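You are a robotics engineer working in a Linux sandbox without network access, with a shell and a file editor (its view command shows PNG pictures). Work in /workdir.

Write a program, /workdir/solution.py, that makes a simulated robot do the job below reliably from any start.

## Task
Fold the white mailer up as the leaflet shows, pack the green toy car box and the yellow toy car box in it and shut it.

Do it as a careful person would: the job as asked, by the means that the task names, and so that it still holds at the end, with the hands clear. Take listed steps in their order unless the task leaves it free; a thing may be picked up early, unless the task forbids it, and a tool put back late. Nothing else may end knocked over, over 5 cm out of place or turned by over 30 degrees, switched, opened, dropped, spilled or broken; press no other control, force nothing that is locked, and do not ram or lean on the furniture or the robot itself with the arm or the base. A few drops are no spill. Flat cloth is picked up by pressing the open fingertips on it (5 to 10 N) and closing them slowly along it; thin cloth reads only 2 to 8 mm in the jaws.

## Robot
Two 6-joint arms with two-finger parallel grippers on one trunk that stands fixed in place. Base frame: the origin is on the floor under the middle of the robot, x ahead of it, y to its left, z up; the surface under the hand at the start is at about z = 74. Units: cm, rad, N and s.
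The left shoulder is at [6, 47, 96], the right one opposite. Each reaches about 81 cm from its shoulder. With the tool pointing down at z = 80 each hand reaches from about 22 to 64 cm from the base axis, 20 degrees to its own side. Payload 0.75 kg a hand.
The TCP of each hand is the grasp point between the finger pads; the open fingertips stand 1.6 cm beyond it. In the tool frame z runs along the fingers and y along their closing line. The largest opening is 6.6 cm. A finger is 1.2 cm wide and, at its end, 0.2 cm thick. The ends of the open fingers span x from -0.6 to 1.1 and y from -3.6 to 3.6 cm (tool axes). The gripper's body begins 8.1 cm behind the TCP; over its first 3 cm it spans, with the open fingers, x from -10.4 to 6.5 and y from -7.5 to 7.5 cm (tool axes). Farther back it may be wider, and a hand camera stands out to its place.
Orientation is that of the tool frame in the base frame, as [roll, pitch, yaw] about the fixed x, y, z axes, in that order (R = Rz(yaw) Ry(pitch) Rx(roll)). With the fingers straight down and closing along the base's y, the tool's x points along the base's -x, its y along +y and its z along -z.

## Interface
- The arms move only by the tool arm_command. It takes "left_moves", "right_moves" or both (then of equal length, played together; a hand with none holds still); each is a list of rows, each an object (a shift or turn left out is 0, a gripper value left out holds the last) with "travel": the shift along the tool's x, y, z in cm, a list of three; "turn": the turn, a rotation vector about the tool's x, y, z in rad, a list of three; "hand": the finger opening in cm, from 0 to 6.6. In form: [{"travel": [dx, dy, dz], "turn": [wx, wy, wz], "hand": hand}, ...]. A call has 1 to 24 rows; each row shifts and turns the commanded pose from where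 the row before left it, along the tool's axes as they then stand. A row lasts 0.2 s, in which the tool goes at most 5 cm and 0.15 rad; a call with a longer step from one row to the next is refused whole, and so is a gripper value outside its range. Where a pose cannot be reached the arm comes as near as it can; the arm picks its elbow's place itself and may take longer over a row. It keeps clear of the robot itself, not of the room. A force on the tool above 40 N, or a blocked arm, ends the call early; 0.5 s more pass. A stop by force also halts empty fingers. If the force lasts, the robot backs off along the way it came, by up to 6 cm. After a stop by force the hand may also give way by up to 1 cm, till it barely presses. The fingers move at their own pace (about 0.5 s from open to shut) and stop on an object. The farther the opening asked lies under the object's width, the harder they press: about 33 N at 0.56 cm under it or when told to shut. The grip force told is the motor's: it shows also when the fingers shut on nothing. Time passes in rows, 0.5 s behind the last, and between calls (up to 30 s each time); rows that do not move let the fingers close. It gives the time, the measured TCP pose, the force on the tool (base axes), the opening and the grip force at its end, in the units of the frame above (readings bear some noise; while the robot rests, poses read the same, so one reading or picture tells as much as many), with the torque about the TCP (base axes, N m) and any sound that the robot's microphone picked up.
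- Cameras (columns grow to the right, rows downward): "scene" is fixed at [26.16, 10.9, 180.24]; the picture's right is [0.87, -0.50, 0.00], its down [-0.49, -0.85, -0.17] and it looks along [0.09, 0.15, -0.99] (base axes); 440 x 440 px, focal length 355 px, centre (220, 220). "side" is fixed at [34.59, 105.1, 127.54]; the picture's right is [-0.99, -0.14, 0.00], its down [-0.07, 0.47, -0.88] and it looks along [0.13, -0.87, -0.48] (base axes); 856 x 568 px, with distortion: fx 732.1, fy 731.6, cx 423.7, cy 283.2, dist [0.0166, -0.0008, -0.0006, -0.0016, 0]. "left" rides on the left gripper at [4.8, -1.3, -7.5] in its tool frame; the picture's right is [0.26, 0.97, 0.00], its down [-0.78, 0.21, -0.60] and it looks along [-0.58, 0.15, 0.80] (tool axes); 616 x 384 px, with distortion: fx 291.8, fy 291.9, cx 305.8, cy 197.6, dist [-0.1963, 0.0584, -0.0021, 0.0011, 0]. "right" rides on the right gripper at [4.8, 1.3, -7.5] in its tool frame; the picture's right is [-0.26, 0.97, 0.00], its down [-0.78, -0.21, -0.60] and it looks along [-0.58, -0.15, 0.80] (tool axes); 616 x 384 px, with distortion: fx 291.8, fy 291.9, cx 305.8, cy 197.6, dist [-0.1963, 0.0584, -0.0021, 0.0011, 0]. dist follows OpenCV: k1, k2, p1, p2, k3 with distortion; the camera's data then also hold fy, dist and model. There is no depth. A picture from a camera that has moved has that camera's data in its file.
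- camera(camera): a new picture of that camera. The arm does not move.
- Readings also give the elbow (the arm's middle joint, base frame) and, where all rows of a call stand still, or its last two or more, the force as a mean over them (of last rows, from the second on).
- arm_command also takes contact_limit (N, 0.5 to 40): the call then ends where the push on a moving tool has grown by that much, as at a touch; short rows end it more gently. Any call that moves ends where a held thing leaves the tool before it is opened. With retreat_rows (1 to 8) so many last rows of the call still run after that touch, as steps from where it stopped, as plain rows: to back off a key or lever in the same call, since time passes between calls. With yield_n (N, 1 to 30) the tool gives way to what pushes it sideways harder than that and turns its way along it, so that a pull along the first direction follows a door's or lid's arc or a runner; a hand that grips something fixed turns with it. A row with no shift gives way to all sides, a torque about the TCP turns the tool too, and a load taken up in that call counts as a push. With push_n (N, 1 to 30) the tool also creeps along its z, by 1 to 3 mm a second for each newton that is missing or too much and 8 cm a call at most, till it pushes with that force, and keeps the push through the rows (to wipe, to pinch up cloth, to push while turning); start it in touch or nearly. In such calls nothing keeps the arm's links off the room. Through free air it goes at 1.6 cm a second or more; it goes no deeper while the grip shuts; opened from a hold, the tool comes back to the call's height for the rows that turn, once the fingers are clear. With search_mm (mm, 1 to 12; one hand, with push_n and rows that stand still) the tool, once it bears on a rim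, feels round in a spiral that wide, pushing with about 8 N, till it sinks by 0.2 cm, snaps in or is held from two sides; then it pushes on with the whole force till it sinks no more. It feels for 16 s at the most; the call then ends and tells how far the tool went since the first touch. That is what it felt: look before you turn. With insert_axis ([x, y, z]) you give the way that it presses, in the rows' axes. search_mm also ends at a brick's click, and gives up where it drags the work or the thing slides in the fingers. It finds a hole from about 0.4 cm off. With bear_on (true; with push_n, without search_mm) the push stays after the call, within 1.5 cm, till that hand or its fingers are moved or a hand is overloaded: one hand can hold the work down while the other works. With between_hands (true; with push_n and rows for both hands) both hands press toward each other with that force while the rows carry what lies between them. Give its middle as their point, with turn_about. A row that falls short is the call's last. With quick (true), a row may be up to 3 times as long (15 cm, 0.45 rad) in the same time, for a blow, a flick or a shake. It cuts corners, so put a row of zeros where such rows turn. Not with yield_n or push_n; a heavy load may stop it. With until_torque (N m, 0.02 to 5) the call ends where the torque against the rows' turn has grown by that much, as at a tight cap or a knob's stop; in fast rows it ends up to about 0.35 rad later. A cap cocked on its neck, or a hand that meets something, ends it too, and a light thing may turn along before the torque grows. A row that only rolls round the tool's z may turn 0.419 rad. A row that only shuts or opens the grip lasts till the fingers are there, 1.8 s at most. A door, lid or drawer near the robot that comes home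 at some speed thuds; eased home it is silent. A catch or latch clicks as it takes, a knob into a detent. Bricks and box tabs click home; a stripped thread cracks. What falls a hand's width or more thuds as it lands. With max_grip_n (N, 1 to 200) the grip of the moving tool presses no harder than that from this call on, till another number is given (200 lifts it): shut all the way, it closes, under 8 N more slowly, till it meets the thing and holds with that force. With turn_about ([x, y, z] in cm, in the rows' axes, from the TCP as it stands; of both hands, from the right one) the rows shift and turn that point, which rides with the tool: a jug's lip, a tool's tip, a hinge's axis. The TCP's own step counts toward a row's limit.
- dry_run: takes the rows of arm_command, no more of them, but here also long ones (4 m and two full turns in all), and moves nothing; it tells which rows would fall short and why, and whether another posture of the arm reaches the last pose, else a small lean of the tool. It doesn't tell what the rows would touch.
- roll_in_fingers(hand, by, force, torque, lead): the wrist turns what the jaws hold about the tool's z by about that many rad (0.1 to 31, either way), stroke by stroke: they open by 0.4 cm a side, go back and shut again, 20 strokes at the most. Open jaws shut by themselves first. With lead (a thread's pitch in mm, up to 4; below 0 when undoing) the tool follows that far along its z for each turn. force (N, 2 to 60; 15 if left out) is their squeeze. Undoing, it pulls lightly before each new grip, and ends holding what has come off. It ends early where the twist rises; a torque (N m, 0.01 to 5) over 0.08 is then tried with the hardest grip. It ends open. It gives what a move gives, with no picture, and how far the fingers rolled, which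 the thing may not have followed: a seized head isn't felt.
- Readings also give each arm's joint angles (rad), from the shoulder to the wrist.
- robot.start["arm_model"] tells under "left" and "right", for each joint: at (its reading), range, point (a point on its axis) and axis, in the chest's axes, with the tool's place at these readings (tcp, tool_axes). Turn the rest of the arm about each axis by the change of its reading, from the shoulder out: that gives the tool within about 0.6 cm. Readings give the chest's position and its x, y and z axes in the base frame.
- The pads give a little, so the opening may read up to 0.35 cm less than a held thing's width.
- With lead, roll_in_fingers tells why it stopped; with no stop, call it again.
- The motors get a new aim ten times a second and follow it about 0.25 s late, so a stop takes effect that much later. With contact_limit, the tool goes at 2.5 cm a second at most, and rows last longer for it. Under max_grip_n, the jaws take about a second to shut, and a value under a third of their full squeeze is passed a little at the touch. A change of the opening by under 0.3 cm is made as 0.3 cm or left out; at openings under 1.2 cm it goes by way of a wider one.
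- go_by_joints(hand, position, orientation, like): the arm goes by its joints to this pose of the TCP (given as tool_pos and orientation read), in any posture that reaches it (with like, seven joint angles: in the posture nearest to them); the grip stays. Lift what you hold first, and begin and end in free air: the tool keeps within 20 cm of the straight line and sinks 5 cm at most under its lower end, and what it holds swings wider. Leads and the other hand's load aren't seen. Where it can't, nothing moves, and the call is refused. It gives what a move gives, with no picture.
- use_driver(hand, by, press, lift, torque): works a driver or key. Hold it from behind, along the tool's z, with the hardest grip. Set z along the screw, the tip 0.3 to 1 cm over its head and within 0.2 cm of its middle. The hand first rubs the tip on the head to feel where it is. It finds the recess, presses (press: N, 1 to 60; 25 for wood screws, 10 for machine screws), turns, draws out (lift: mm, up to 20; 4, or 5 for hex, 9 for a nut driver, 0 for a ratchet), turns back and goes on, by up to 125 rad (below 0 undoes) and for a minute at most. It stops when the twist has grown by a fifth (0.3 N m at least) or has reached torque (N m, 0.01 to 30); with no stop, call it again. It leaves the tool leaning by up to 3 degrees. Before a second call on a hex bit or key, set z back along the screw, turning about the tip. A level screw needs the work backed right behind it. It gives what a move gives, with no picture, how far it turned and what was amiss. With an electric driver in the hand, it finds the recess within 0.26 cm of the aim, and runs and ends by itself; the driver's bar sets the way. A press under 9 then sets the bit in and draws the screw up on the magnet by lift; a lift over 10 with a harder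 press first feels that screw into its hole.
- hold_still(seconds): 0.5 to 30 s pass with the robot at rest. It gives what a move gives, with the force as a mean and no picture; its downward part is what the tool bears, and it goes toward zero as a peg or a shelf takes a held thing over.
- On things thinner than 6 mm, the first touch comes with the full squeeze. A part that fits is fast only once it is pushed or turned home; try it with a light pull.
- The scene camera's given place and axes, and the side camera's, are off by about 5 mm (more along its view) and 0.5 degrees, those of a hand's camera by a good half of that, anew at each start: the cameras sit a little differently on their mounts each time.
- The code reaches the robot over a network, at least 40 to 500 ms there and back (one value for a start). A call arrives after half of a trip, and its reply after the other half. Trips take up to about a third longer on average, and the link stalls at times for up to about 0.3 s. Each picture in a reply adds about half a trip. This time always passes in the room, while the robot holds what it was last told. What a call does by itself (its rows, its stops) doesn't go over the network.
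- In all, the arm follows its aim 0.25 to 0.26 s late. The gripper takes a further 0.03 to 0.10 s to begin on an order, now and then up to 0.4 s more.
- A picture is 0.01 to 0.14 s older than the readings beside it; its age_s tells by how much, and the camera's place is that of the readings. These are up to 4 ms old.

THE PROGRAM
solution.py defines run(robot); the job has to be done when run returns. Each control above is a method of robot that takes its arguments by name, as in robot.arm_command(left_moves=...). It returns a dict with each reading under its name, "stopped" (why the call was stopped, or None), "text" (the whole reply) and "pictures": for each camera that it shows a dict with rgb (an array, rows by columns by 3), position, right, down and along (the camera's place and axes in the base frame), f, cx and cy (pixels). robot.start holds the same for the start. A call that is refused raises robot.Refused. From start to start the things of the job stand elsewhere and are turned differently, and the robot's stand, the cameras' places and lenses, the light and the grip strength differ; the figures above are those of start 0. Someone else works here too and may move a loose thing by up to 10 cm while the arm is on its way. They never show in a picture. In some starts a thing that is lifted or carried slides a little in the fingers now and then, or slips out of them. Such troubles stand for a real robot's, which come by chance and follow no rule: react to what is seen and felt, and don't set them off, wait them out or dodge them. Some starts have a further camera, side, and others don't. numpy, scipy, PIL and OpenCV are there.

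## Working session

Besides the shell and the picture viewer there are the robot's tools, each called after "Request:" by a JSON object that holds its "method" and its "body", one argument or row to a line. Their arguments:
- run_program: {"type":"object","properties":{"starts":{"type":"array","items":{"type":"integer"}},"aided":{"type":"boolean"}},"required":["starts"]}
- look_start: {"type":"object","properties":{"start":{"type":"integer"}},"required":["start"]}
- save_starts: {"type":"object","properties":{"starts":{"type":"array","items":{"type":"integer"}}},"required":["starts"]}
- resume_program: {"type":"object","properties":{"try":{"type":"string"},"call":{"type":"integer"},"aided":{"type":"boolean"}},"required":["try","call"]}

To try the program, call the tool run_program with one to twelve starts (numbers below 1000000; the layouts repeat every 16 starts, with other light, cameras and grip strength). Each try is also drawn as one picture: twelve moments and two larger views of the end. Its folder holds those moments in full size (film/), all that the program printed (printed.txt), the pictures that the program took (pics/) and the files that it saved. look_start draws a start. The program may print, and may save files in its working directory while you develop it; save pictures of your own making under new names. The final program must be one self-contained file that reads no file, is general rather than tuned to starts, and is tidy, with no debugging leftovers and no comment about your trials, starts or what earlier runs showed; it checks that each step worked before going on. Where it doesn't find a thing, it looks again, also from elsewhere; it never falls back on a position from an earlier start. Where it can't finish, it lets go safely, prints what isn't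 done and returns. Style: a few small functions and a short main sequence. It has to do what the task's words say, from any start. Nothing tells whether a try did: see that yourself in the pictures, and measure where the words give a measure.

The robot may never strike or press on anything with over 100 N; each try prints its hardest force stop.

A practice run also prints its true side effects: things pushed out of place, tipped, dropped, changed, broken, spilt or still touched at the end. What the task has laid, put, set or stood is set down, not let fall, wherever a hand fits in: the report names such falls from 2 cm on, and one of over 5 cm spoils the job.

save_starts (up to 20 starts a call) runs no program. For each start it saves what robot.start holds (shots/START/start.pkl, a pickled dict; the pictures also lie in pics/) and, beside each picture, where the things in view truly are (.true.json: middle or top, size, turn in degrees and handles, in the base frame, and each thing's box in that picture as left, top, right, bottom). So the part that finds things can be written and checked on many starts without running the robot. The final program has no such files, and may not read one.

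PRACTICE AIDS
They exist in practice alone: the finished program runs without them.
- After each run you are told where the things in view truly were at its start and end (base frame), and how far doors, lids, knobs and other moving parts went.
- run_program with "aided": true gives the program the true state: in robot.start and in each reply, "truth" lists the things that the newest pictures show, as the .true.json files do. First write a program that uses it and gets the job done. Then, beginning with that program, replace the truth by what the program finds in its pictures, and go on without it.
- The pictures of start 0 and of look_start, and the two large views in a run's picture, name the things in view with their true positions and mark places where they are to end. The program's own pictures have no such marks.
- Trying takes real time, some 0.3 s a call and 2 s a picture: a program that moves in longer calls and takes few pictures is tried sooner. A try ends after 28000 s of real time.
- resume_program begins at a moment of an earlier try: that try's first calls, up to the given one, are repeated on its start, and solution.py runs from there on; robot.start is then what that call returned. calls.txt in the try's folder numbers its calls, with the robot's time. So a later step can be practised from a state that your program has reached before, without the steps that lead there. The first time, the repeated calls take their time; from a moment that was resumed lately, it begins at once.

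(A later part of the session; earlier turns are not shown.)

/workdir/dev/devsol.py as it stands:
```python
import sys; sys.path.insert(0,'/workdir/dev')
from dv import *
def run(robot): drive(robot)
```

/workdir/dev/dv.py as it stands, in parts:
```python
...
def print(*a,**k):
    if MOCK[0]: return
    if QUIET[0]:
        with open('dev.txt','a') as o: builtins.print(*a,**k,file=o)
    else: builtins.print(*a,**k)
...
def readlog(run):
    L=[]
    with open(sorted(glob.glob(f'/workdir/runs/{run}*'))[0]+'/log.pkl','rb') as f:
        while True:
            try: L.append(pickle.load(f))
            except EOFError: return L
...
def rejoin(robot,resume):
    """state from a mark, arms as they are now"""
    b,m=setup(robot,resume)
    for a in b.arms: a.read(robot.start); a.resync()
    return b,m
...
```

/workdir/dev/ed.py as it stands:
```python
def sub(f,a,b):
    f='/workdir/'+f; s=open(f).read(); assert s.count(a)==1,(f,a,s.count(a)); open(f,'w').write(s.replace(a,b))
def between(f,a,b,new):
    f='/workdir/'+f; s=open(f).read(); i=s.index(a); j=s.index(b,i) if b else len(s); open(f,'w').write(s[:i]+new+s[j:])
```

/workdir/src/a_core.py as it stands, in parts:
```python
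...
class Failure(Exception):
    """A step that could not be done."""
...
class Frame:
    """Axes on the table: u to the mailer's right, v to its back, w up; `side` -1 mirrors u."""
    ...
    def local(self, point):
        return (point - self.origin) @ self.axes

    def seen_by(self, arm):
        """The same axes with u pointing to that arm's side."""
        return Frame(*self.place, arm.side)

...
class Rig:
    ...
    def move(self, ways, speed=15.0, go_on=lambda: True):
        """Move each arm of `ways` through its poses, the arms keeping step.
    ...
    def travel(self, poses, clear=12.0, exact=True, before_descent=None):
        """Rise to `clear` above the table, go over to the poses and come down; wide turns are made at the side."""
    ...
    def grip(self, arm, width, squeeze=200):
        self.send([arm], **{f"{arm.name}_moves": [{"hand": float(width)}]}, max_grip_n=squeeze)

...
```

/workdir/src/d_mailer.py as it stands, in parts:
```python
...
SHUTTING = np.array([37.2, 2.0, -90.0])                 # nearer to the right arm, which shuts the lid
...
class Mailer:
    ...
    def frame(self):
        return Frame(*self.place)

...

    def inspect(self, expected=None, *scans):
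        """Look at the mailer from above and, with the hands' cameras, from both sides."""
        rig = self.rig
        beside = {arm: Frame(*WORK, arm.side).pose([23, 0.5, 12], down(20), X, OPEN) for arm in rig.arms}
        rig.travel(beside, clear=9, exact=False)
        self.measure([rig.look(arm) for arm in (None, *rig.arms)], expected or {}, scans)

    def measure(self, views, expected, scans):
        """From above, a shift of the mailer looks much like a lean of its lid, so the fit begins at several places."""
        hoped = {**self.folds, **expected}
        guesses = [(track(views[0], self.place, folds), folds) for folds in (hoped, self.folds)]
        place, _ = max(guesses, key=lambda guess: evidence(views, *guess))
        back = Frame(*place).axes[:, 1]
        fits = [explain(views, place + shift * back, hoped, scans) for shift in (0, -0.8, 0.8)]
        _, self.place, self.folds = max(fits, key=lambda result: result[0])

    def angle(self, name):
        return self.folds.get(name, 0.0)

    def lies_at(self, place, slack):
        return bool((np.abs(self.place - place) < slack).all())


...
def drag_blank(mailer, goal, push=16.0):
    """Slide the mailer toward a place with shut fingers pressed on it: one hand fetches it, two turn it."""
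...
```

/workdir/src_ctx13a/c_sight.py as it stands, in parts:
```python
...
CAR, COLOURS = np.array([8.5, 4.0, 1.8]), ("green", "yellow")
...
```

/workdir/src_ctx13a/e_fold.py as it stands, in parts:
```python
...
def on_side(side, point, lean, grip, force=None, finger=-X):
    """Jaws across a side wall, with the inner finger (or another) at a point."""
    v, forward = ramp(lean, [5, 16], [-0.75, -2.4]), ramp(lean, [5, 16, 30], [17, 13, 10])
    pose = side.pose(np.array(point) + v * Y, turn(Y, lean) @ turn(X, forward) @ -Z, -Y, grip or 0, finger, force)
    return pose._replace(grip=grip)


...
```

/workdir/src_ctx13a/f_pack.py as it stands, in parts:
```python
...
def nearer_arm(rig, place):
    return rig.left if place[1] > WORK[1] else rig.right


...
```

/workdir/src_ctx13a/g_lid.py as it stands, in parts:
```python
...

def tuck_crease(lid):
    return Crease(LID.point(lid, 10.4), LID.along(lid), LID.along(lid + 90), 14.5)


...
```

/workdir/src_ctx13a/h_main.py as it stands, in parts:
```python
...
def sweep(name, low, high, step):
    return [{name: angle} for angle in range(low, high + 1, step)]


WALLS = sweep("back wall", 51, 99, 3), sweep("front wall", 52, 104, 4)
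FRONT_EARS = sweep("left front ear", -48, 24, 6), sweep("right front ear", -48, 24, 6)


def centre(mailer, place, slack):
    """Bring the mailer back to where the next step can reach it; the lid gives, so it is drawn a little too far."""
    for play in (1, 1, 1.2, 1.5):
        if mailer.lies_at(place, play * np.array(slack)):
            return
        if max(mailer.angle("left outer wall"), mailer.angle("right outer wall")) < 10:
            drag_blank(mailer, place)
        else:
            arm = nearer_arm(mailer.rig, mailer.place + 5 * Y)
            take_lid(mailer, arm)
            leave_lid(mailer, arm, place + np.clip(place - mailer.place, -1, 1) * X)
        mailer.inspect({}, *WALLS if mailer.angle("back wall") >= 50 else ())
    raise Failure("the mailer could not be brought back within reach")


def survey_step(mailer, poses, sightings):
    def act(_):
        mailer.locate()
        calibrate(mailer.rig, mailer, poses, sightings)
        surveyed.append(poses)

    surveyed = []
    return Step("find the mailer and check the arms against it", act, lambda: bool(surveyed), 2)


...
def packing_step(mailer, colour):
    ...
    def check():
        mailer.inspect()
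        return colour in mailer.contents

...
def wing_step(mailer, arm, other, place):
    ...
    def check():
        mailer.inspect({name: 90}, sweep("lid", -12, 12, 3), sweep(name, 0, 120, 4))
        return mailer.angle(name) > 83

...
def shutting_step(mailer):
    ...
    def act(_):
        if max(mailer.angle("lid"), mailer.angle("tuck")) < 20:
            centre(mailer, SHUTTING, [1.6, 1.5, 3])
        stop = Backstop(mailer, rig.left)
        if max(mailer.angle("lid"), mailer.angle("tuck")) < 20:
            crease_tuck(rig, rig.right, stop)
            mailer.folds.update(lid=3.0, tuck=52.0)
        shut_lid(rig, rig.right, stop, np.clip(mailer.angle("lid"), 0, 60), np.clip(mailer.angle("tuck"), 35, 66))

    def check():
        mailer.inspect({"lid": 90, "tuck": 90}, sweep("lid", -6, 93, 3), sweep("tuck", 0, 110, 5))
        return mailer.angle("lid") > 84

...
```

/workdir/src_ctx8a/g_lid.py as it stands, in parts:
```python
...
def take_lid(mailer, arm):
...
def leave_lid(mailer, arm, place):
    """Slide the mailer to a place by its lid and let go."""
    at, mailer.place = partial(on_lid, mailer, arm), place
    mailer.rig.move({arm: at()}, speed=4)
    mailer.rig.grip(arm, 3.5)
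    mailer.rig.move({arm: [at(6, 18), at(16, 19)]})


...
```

View /workdir/runs/068_start41/film.png

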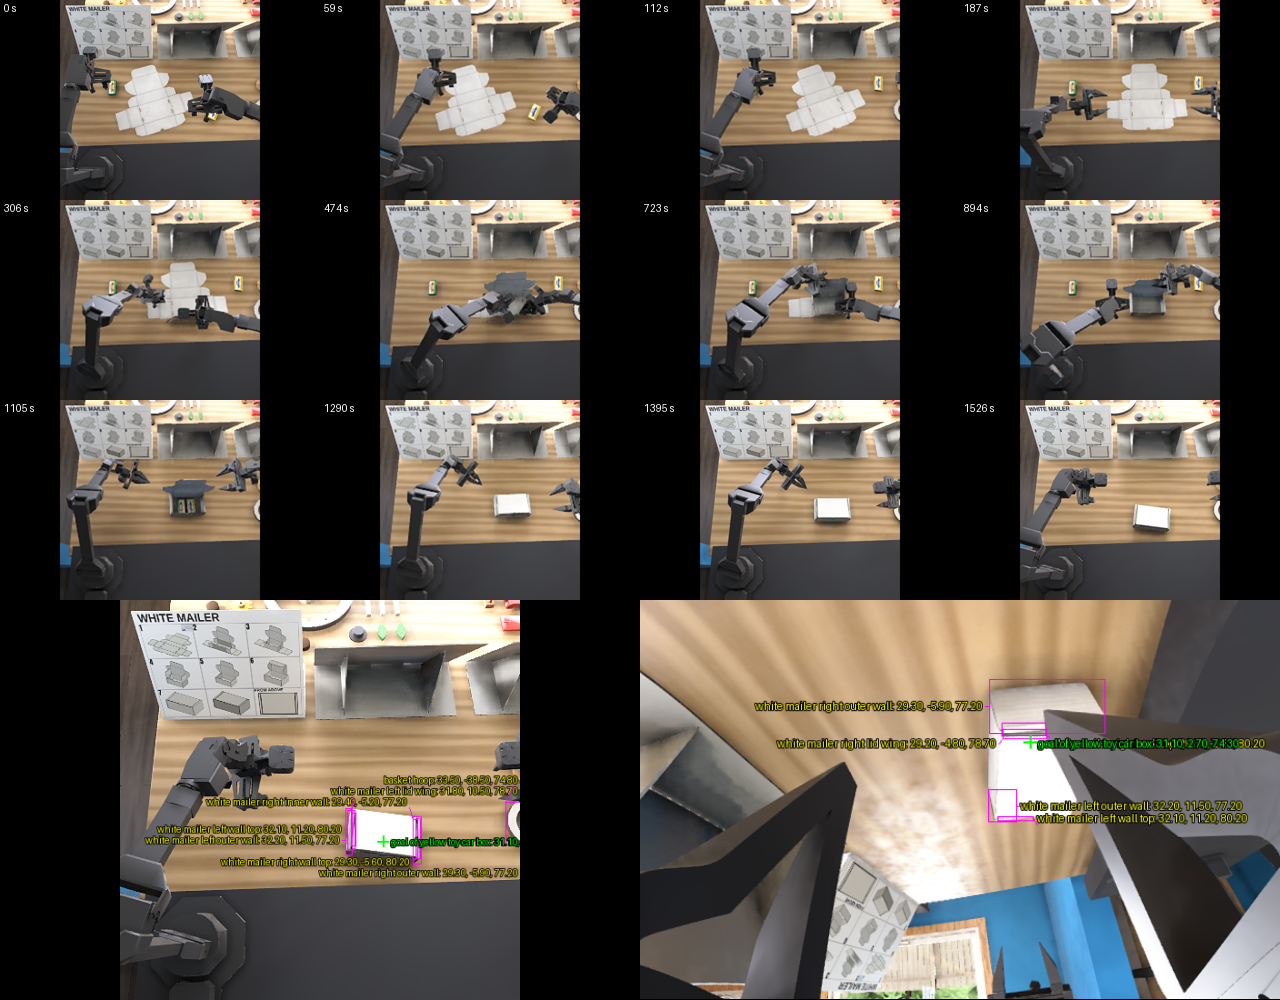

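```bash
cd /workdir && cat > dev/shutstat.py <<'E'
"""wing angles, car places and how the lid went down: shutstat.py runs"""
import sys; sys.path.insert(0,'/workdir/dev')
from dv import *
from builtins import print
for g in sys.argv[1].split(','):
  for d in sorted(glob.glob(f'/workdir/runs/{g}*')):
    run=d.split('/')[-1]
    if not os.path.exists(d+'/log.pkl'): continue
    L=readlog(run); S=[l for l in L if 'shut_lid' in l['site'] and 'against' in l['site']]
    if not S: continue
    K=S[0]['K']; out=[]
    for l in S[:3]:
        off,aimed,_=l['arms']['right']; q=np.delete(l['r']['right_joint angles'],2)
        out.append(f"Fz{l['r']['right_contact_force'][2]:3.0f}")
    T=[l for l in L if l['n']<S[0]['n'] and l['kind']=='camera' and 'truth' in l['r']]
    D={}
    for l in T[-6:]: D.update({t['name']:t for t in l['r']['truth']})
    m=D['white mailer']; F=Frame(*m['centre'][:2],m['yaw'])
    cars=[F.local(np.array(D[c+' toy car box']['centre']))[:2].round(1) for c in COLOURS if c+' toy car box' in D]
    print(run,[round(K.get(k,-99)) for k in('left wing','right wing','left wall top','left inner wall','right wall top','right inner wall')],*out,*cars,len(S)//3)
E
python dev/shutstat.py 062,063,064,067
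```

```text
064_start10 [88, 90, 93, 86, 93, 86] Fz  5 Fz  5 Fz  4 [-2.6  0.5] [2.8 0.5] 1
064_start18 [88, 89, 93, 86, 93, 86] Fz  6 Fz  6 Fz  6 [-2.9  0.3] [2.8 0.6] 1
064_start20 [88, 89, 93, 86, 90, 90] Fz  5 Fz  5 Fz  7 [-2.7  0.1] [2.7 0.5] 1
064_start22 [87, 88, 93, 86, 93, 86] Fz  8 Fz  5 Fz  4 [-2.8  0.2] [2.5 0.3] 1
064_start3 [90, 88, 93, 86, 88, 91] Fz  4 Fz  9 Fz  6 [-2.9  0.3] [2.1 0.9] 1
064_start5 [87, 88, 93, 86, 90, 90] Fz  6 Fz  4 Fz  4 [-2.8  0.4] [ 2.6 -0. ] 1
067_start40 [86, 89, 94, 86, 93, 86] Fz  6 Fz  5 Fz  4 [-2.9  0.5] [2.5 0.7] 1
067_start41 [83, 88, 93, 86, 91, 88] Fz 13 Fz 15 Fz 13 [-3.  -0.8] [ 2.3 -1. ] 4
067_start42 [87, 88, 93, 86, 93, 86] Fz  2 Fz  2 Fz  4 [-2.8  0.3] [2.8 0.4] 1
067_start43 [89, 88, 93, 86, 89, 90] Fz  5 Fz  5 Fz  5 [-2.6  1. ] [2.4 0.9] 1
067_start44 [85, 88, 93, 86, 93, 87] Fz  6 Fz  6 Fz  4 [-2.9  0.3] [2.5 0.5] 1
067_start46 [88, 88, 91, 89, 93, 86] Fz  8 Fz  6 Fz  4 [-2.8  0.4] [2.6 0.5] 1
067_start48 [88, 86, 93, 86, 93, 86] Fz  3 Fz  2 Fz  1 [-2.9  0.4] [2.3 0.4] 2
067_start49 [86, 87, 93, 87, 90, 90] Fz  7 Fz  7 Fz  3 [-2.7  0.5] [2.6 0.3] 1
067_start55 [89, 87, 93, 86, 93, 87] Fz  5 Fz  5 Fz  4 [-2.8  0.8] [2.7 0.1] 1
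067_start61 [87, 87, 93, 86, 88, 91] Fz  6 Fz  4 Fz  3 [-2.2  0.1] [3.  0.4] 1
```

```bash
cd /workdir && python dev/summ.py 067_start48 yellow; python - <<'E'
import sys; sys.path.insert(0,'/workdir/dev')
from dv import *
from builtins import print
L=readlog('067_start48'); print([l['n'] for l in L if 'Backstop' in l['site'] or 'shut_lid' in l['site'] or 'crease_tuck' in l['site']])
E
grep -n "MARK rwing" runs/067_start48/dev.txt; cat dev/tr.py
```

```text
067_start48 <yellow 590> [38.6 4.4 -91] lwg88 <lwing 620> [38.1 2.1 -91] rwg86 <rwing 650> s s s [37.3 2.2 -89] l91 t-0+110 <shut 697>
[661, 662, 663, 664, 665, 666, 667, 668, 669, 670, 671, 672, 673, 674, 675, 676, 677, 678, 679, 680, 681, 682, 683, 684, 685, 686, 687, 688]
52:MARK rwing 650
"""trace of tips in the TRUE mailer frame if known: tr.py run from to [pattern]"""
import sys; sys.path.insert(0,'/workdir/dev')
from dv import *
a=sys.argv; start=re.search(r'start(\d+)',sorted(glob.glob(f'/workdir/runs/{a[1]}*'))[0])[1]
st=pickle.load(open(sorted(glob.glob(f'/workdir/runs/*_start{start}/state/*.pkl'))[-1],'rb'))
A={h:Arm(h,st['start']) for h in('left','right')}; f=lambda p,d=1:' '.join(f'{x:.{d}f}' for x in p)
for l in readlog(a[1]):
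    if l['kind']!='arm_command' or not int(a[2])<=l['n']<=int(a[3]) or len(a)>4 and not re.search(a[4],l['site']): continue
    o=''; F=Frame(*l['place'])
    for h,m in A.items():
        m.read(l['r']); m.offset,m.aimed,_=l['arms'][h]
        if h+'_moves' in l['kw']:
            p=m.now; e=(p.tip-m.goal.tip)@F.axes; z=p.R[:,2]@F.axes
            o+=f" |{h[0]}{len(l['kw'][h+'_moves'])} {f(F.local(p.tip))} L{np.degrees(np.arctan2(-z[0],-z[2])):.0f} w{m.width:.2f} g{m.squeeze:.0f} F {f(m.force@F.axes,0)}"+(f" err {f(e)}" if np.abs(e).max()>.35 else '')
    print(l['n'],l['site'].split('>')[-2 if 'against' in l['site'] else -1].split(':')[-1],o,'STOP'*bool(l['r']['stopped']),l['r'].get('heard') or '')
```

```bash
cd /workdir && python - <<'E'
import sys; sys.path.insert(0,'dev')
from ed import *
sub('src/h_main.py','''FRONT_EARS = sweep("left front ear", -48, 24, 6), sweep("right front ear", -48, 24, 6)
''','''FRONT_EARS = sweep("left front ear", -48, 24, 6), sweep("right front ear", -48, 24, 6)
ERECT = {"front wall": 90, "back wall": 89, "lid": 0}
''')
sub('src/h_main.py','''        mailer.inspect()
''','''        mailer.inspect(ERECT)
''')
sub('src/h_main.py','mailer.inspect({name: 90}, sweep("lid"','mailer.inspect({**ERECT, name: 90}, sweep("lid"')
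sub('src/h_main.py','mailer.inspect({"lid": 90, "tuck": 90}, sweep','mailer.inspect({**ERECT, "lid": 90, "tuck": 90}, sweep')
between('src/h_main.py','def centre(','def survey_step','''def centre(mailer, place, slack):
    """Bring the mailer back to where the next step can reach it; the lid gives, so it is drawn a little too far."""
    for play in (1, 1, 1.2, 1.5):
        if mailer.lies_at(place, play * np.array(slack)):
            return
        arm = nearer_arm(mailer.rig, mailer.place + 5 * Y)
        if max(mailer.angle("left outer wall"), mailer.angle("right outer wall")) < 10:
            drag_blank(mailer, place)
        elif mailer.angle("tuck") > 20:
            slide_by_wall(mailer, arm, place)
        else:
            take_lid(mailer, arm)
            leave_lid(mailer, arm, place + np.clip(place - mailer.place, -1, 1) * X)
        mailer.inspect({}, *WALLS if mailer.angle("back wall") >= 50 else ())
    raise Failure("the mailer could not be brought back within reach")


''')
sub('src/h_main.py','''        if max(mailer.angle("lid"), mailer.angle("tuck")) < 20:
            centre(mailer, SHUTTING''','''        if mailer.angle("lid") < 20:
            centre(mailer, SHUTTING''')
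sub('src/g_lid.py','''def tuck_crease(lid):''','''def slide_by_wall(mailer, arm, place):
    """Slide the mailer to a place by a locked side wall, for the lid cannot be taken once its tuck flap is bent."""
    rig = mailer.rig
    at = lambda u, w, grip=None: on_side(mailer.frame.seen_by(arm), [u, 0, w], 16, grip, finger=0 * X)
    rig.travel({arm: at(16, 10, 3)}, clear=12, before_descent=mailer.confirm)
    rig.move({arm: [at(9.5, 8.5), at(8.5, 4.5)]}, speed=6)
    rig.grip(arm, 0, 15)
    if not 0.6 < arm.width < 1.2:
        raise Failure("the side wall is not between the jaws")
    mailer.place = place
    rig.move({arm: at(8.5, 4.5)}, speed=4)
    rig.grip(arm, 3)
    rig.move({arm: [at(9.5, 8.5), at(18, 11)]}, speed=10)


def tuck_crease(lid):''')
sub('src/d_mailer.py','def inspect(self, expected=None, *scans):','def inspect(self, expected, *scans):')
sub('src/d_mailer.py','expected or {}, scans)','expected, scans)')
E
cat > solution.py <<'E'
import sys; sys.path.insert(0,'/workdir/dev')
from dv import *
def run(robot):
    b,m=rejoin(robot,('067_start41','rwing'))
    m.place=np.array([37.9,2.3,-89.4]); m.folds.update(lid=3.0,tuck=52.0,**{'front wall':90,'back wall':89})
    m.inspect({**ERECT, "lid": 90, "tuck": 90}, sweep("lid", -6, 93, 3), sweep("tuck", 0, 110, 5))
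    print(m.place,m.folds['lid'],m.folds['tuck'])
    centre(m,SHUTTING,[1.6,1.5,3]); print(m.place)
    for p in ([33,7,-110.],[36,-1,-72.]):
        slide_by_wall(m,nearer_arm(b,m.place+5*Y),np.array(p)); m.inspect({},*WALLS); print(m.place)
        centre(m,SHUTTING,[1.6,1.5,3]); print(m.place)
E
```

```text
(no output)
```

Request:
{"method": "resume_program", "body": {
  "try": "067_start41",
  "call": 656,
  "aided": true
}}

```text
start 41: the program crashed; ended at 1323 s after 12 calls; force stops 0; side effects: swap mailer left side is still touched; swap mailer left inner is still touched; picture: runs/069_start41/film.png
truly, at the start (base frame, cm): white mailer middle [36.3, 21.0, 74.1], turned -75.0 degrees; green toy car box middle [50.2, 45.0, 74.9], turned -1.0 degrees; white mailer inside top [36.7, 21.1, 74.3], turned -75.0 degrees; yellow toy car box middle [34.0, -10.2, 74.9], turned -29.0 degrees; white mailer right front ear middle [31.2, 8.3, 74.1], turned to -0.0 degrees (shut 90.0, open 0.0); white mailer right inner wall middle [41.3, 3.1, 74.1], turned to 0.0 degrees (shut 90.0, open 0.0); white mailer right wall top middle [40.4, 6.3, 74.1], turned to 0.0 degrees (shut 90.0, open 0.0); white mailer right outer wall middle [39.5, 9.5, 74.1], turned to -0.0 degrees (shut 90.0, open 0.0); white mailer front wall middle [28.2, 18.7, 74.1], turned to 0.0 degrees (shut 90.0, open 0.0); white mailer left inner wall middle [31.4, 38.9, 74.1], turned to 0.0 degrees (shut 90.0, open 0.0); white mailer left back ear middle [41.4, 33.7, 74.1], turned to 0.0 degrees (shut 90.0, open 0.0); white mailer left wall top middle [32.2, 35.7, 74.1], turned to 0.0 degrees (shut 90.0, open 0.0); white mailer left outer wall middle [33.2, 32.5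, 74.1], turned to -0.0 degrees (shut 90.0, open 0.0); white mailer left lid wing middle [49.8, 35.0, 74.1], turned to 0.0 degrees (shut 90.0, open 0.0); white mailer right back ear middle [47.2, 12.7, 74.1], turned to 0.0 degrees (shut 90.0, open 0.0); white mailer left front ear middle [25.4, 29.3, 74.1], turned to -0.0 degrees (shut 90.0, open 0.0)
truly, at the end (base frame, cm): white mailer middle [30.1, 0.9, 74.1], turned -90.0 degrees; green toy car box middle [29.6, 4.0, 75.2], turned -180.0 degrees; white mailer inside top [30.5, 0.9, 74.3], turned -90.0 degrees; yellow toy car box middle [29.4, -1.6, 75.2], turned 1.0 degrees; white mailer left wall top middle [30.0, 9.4, 80.2], turned to 92.8 degrees (shut 90.0, open 0.0); white mailer left outer wall middle [30.0, 9.7, 77.2], turned to 89.6 degrees (shut 90.0, open 0.0); white mailer left inner wall middle [30.1, 9.0, 77.2], turned to 86.5 degrees (shut 90.0, open 0.0); white mailer left lid wing middle [33.3, 8.9, 85.6], turned to 82.9 degrees (shut 90.0, open 0.0); white mailer front wall middle [24.7, 0.8, 77.2], turned to 90.1 degrees (shut 90.0, open 0.0); white mailer back wall middle [35.5, 0.9, 77.2], turned to 89.7 degrees (shut 90.0, open 0.0); white mailer right lid wing middle [33.5, -6.9, 85.6], turned to 88.2 degrees (shut 90.0, open 0.0); white mailer lid middle [35.6, 0.9, 85.5], turned to -0.6 degrees (shut 90.0, open 0.0); white mailer right wall top middle [30.2, -7.6, 80.2], turned to 91.0 degrees (shut 90.0, open 0.0); white mailer tuck flap middle [33.1, 0.9, 91.5], turned to 74.0 degrees (shut 90.0, open 0.0); white mailer right outer wall middle [30.2, -8.0, 77.2], turned to 89.5 degrees (shut 90.0, open 0.0); white mailer right inner wall middle [30.2, -7.3, 77.2], turned to 88.3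 degrees (shut 90.0, open 0.0)
truly, parts that move: white mailer right front ear turns from 90 (shut) to 0 (open) degrees: -0 at the start, -0 to 89.5 on the way, 89.5 at the end; white mailer right inner wall turns from 90 (shut) to 0 (open) degrees: 0 at the start, 0 to 88.3 on the way, 88.3 at the end; white mailer right wall top turns from 90 (shut) to 0 (open) degrees: 0 at the start, 0 to 91 on the way, 91 at the end; white mailer right outer wall turns from 90 (shut) to 0 (open) degrees: -0 at the start, -0 to 89.6 on the way, 89.5 at the end; white mailer front wall turns from 90 (shut) to 0 (open) degrees: 0 at the start, 0 to 90.1 on the way, 90.1 at the end; white mailer left inner wall turns from 90 (shut) to 0 (open) degrees: 0 at the start, 0 to 86.5 on the way, 86.5 at the end; white mailer left back ear turns from 90 (shut) to 0 (open) degrees: 0 at the start, 0 to 0 on the way, 0 at the end; white mailer left wall top turns from 90 (shut) to 0 (open) degrees: 0 at the start, 0 to 93.6 on the way, 92.8 at the end
Traceback (most recent call last):
  File "solution.py", line 8, in run
    centre(m,SHUTTING,[1.6,1.5,3]); print(m.place)
    ~~~~~~^^^^^^^^^^^^^^^^^^^^^^^^
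  File "/workdir/src/h_main.py", line 28, in centre
    slide_by_wall(mailer, arm, place)
    ~~~~~~~~~~~~~^^^^^^^^^^^^^^^^^^^^
  File "/workdir/src/g_lid.py", line 29, in slide_by_wall
    raise Failure("the side wall is not between the jaws")
dv.Failure: the side wall is not between the jaws
```

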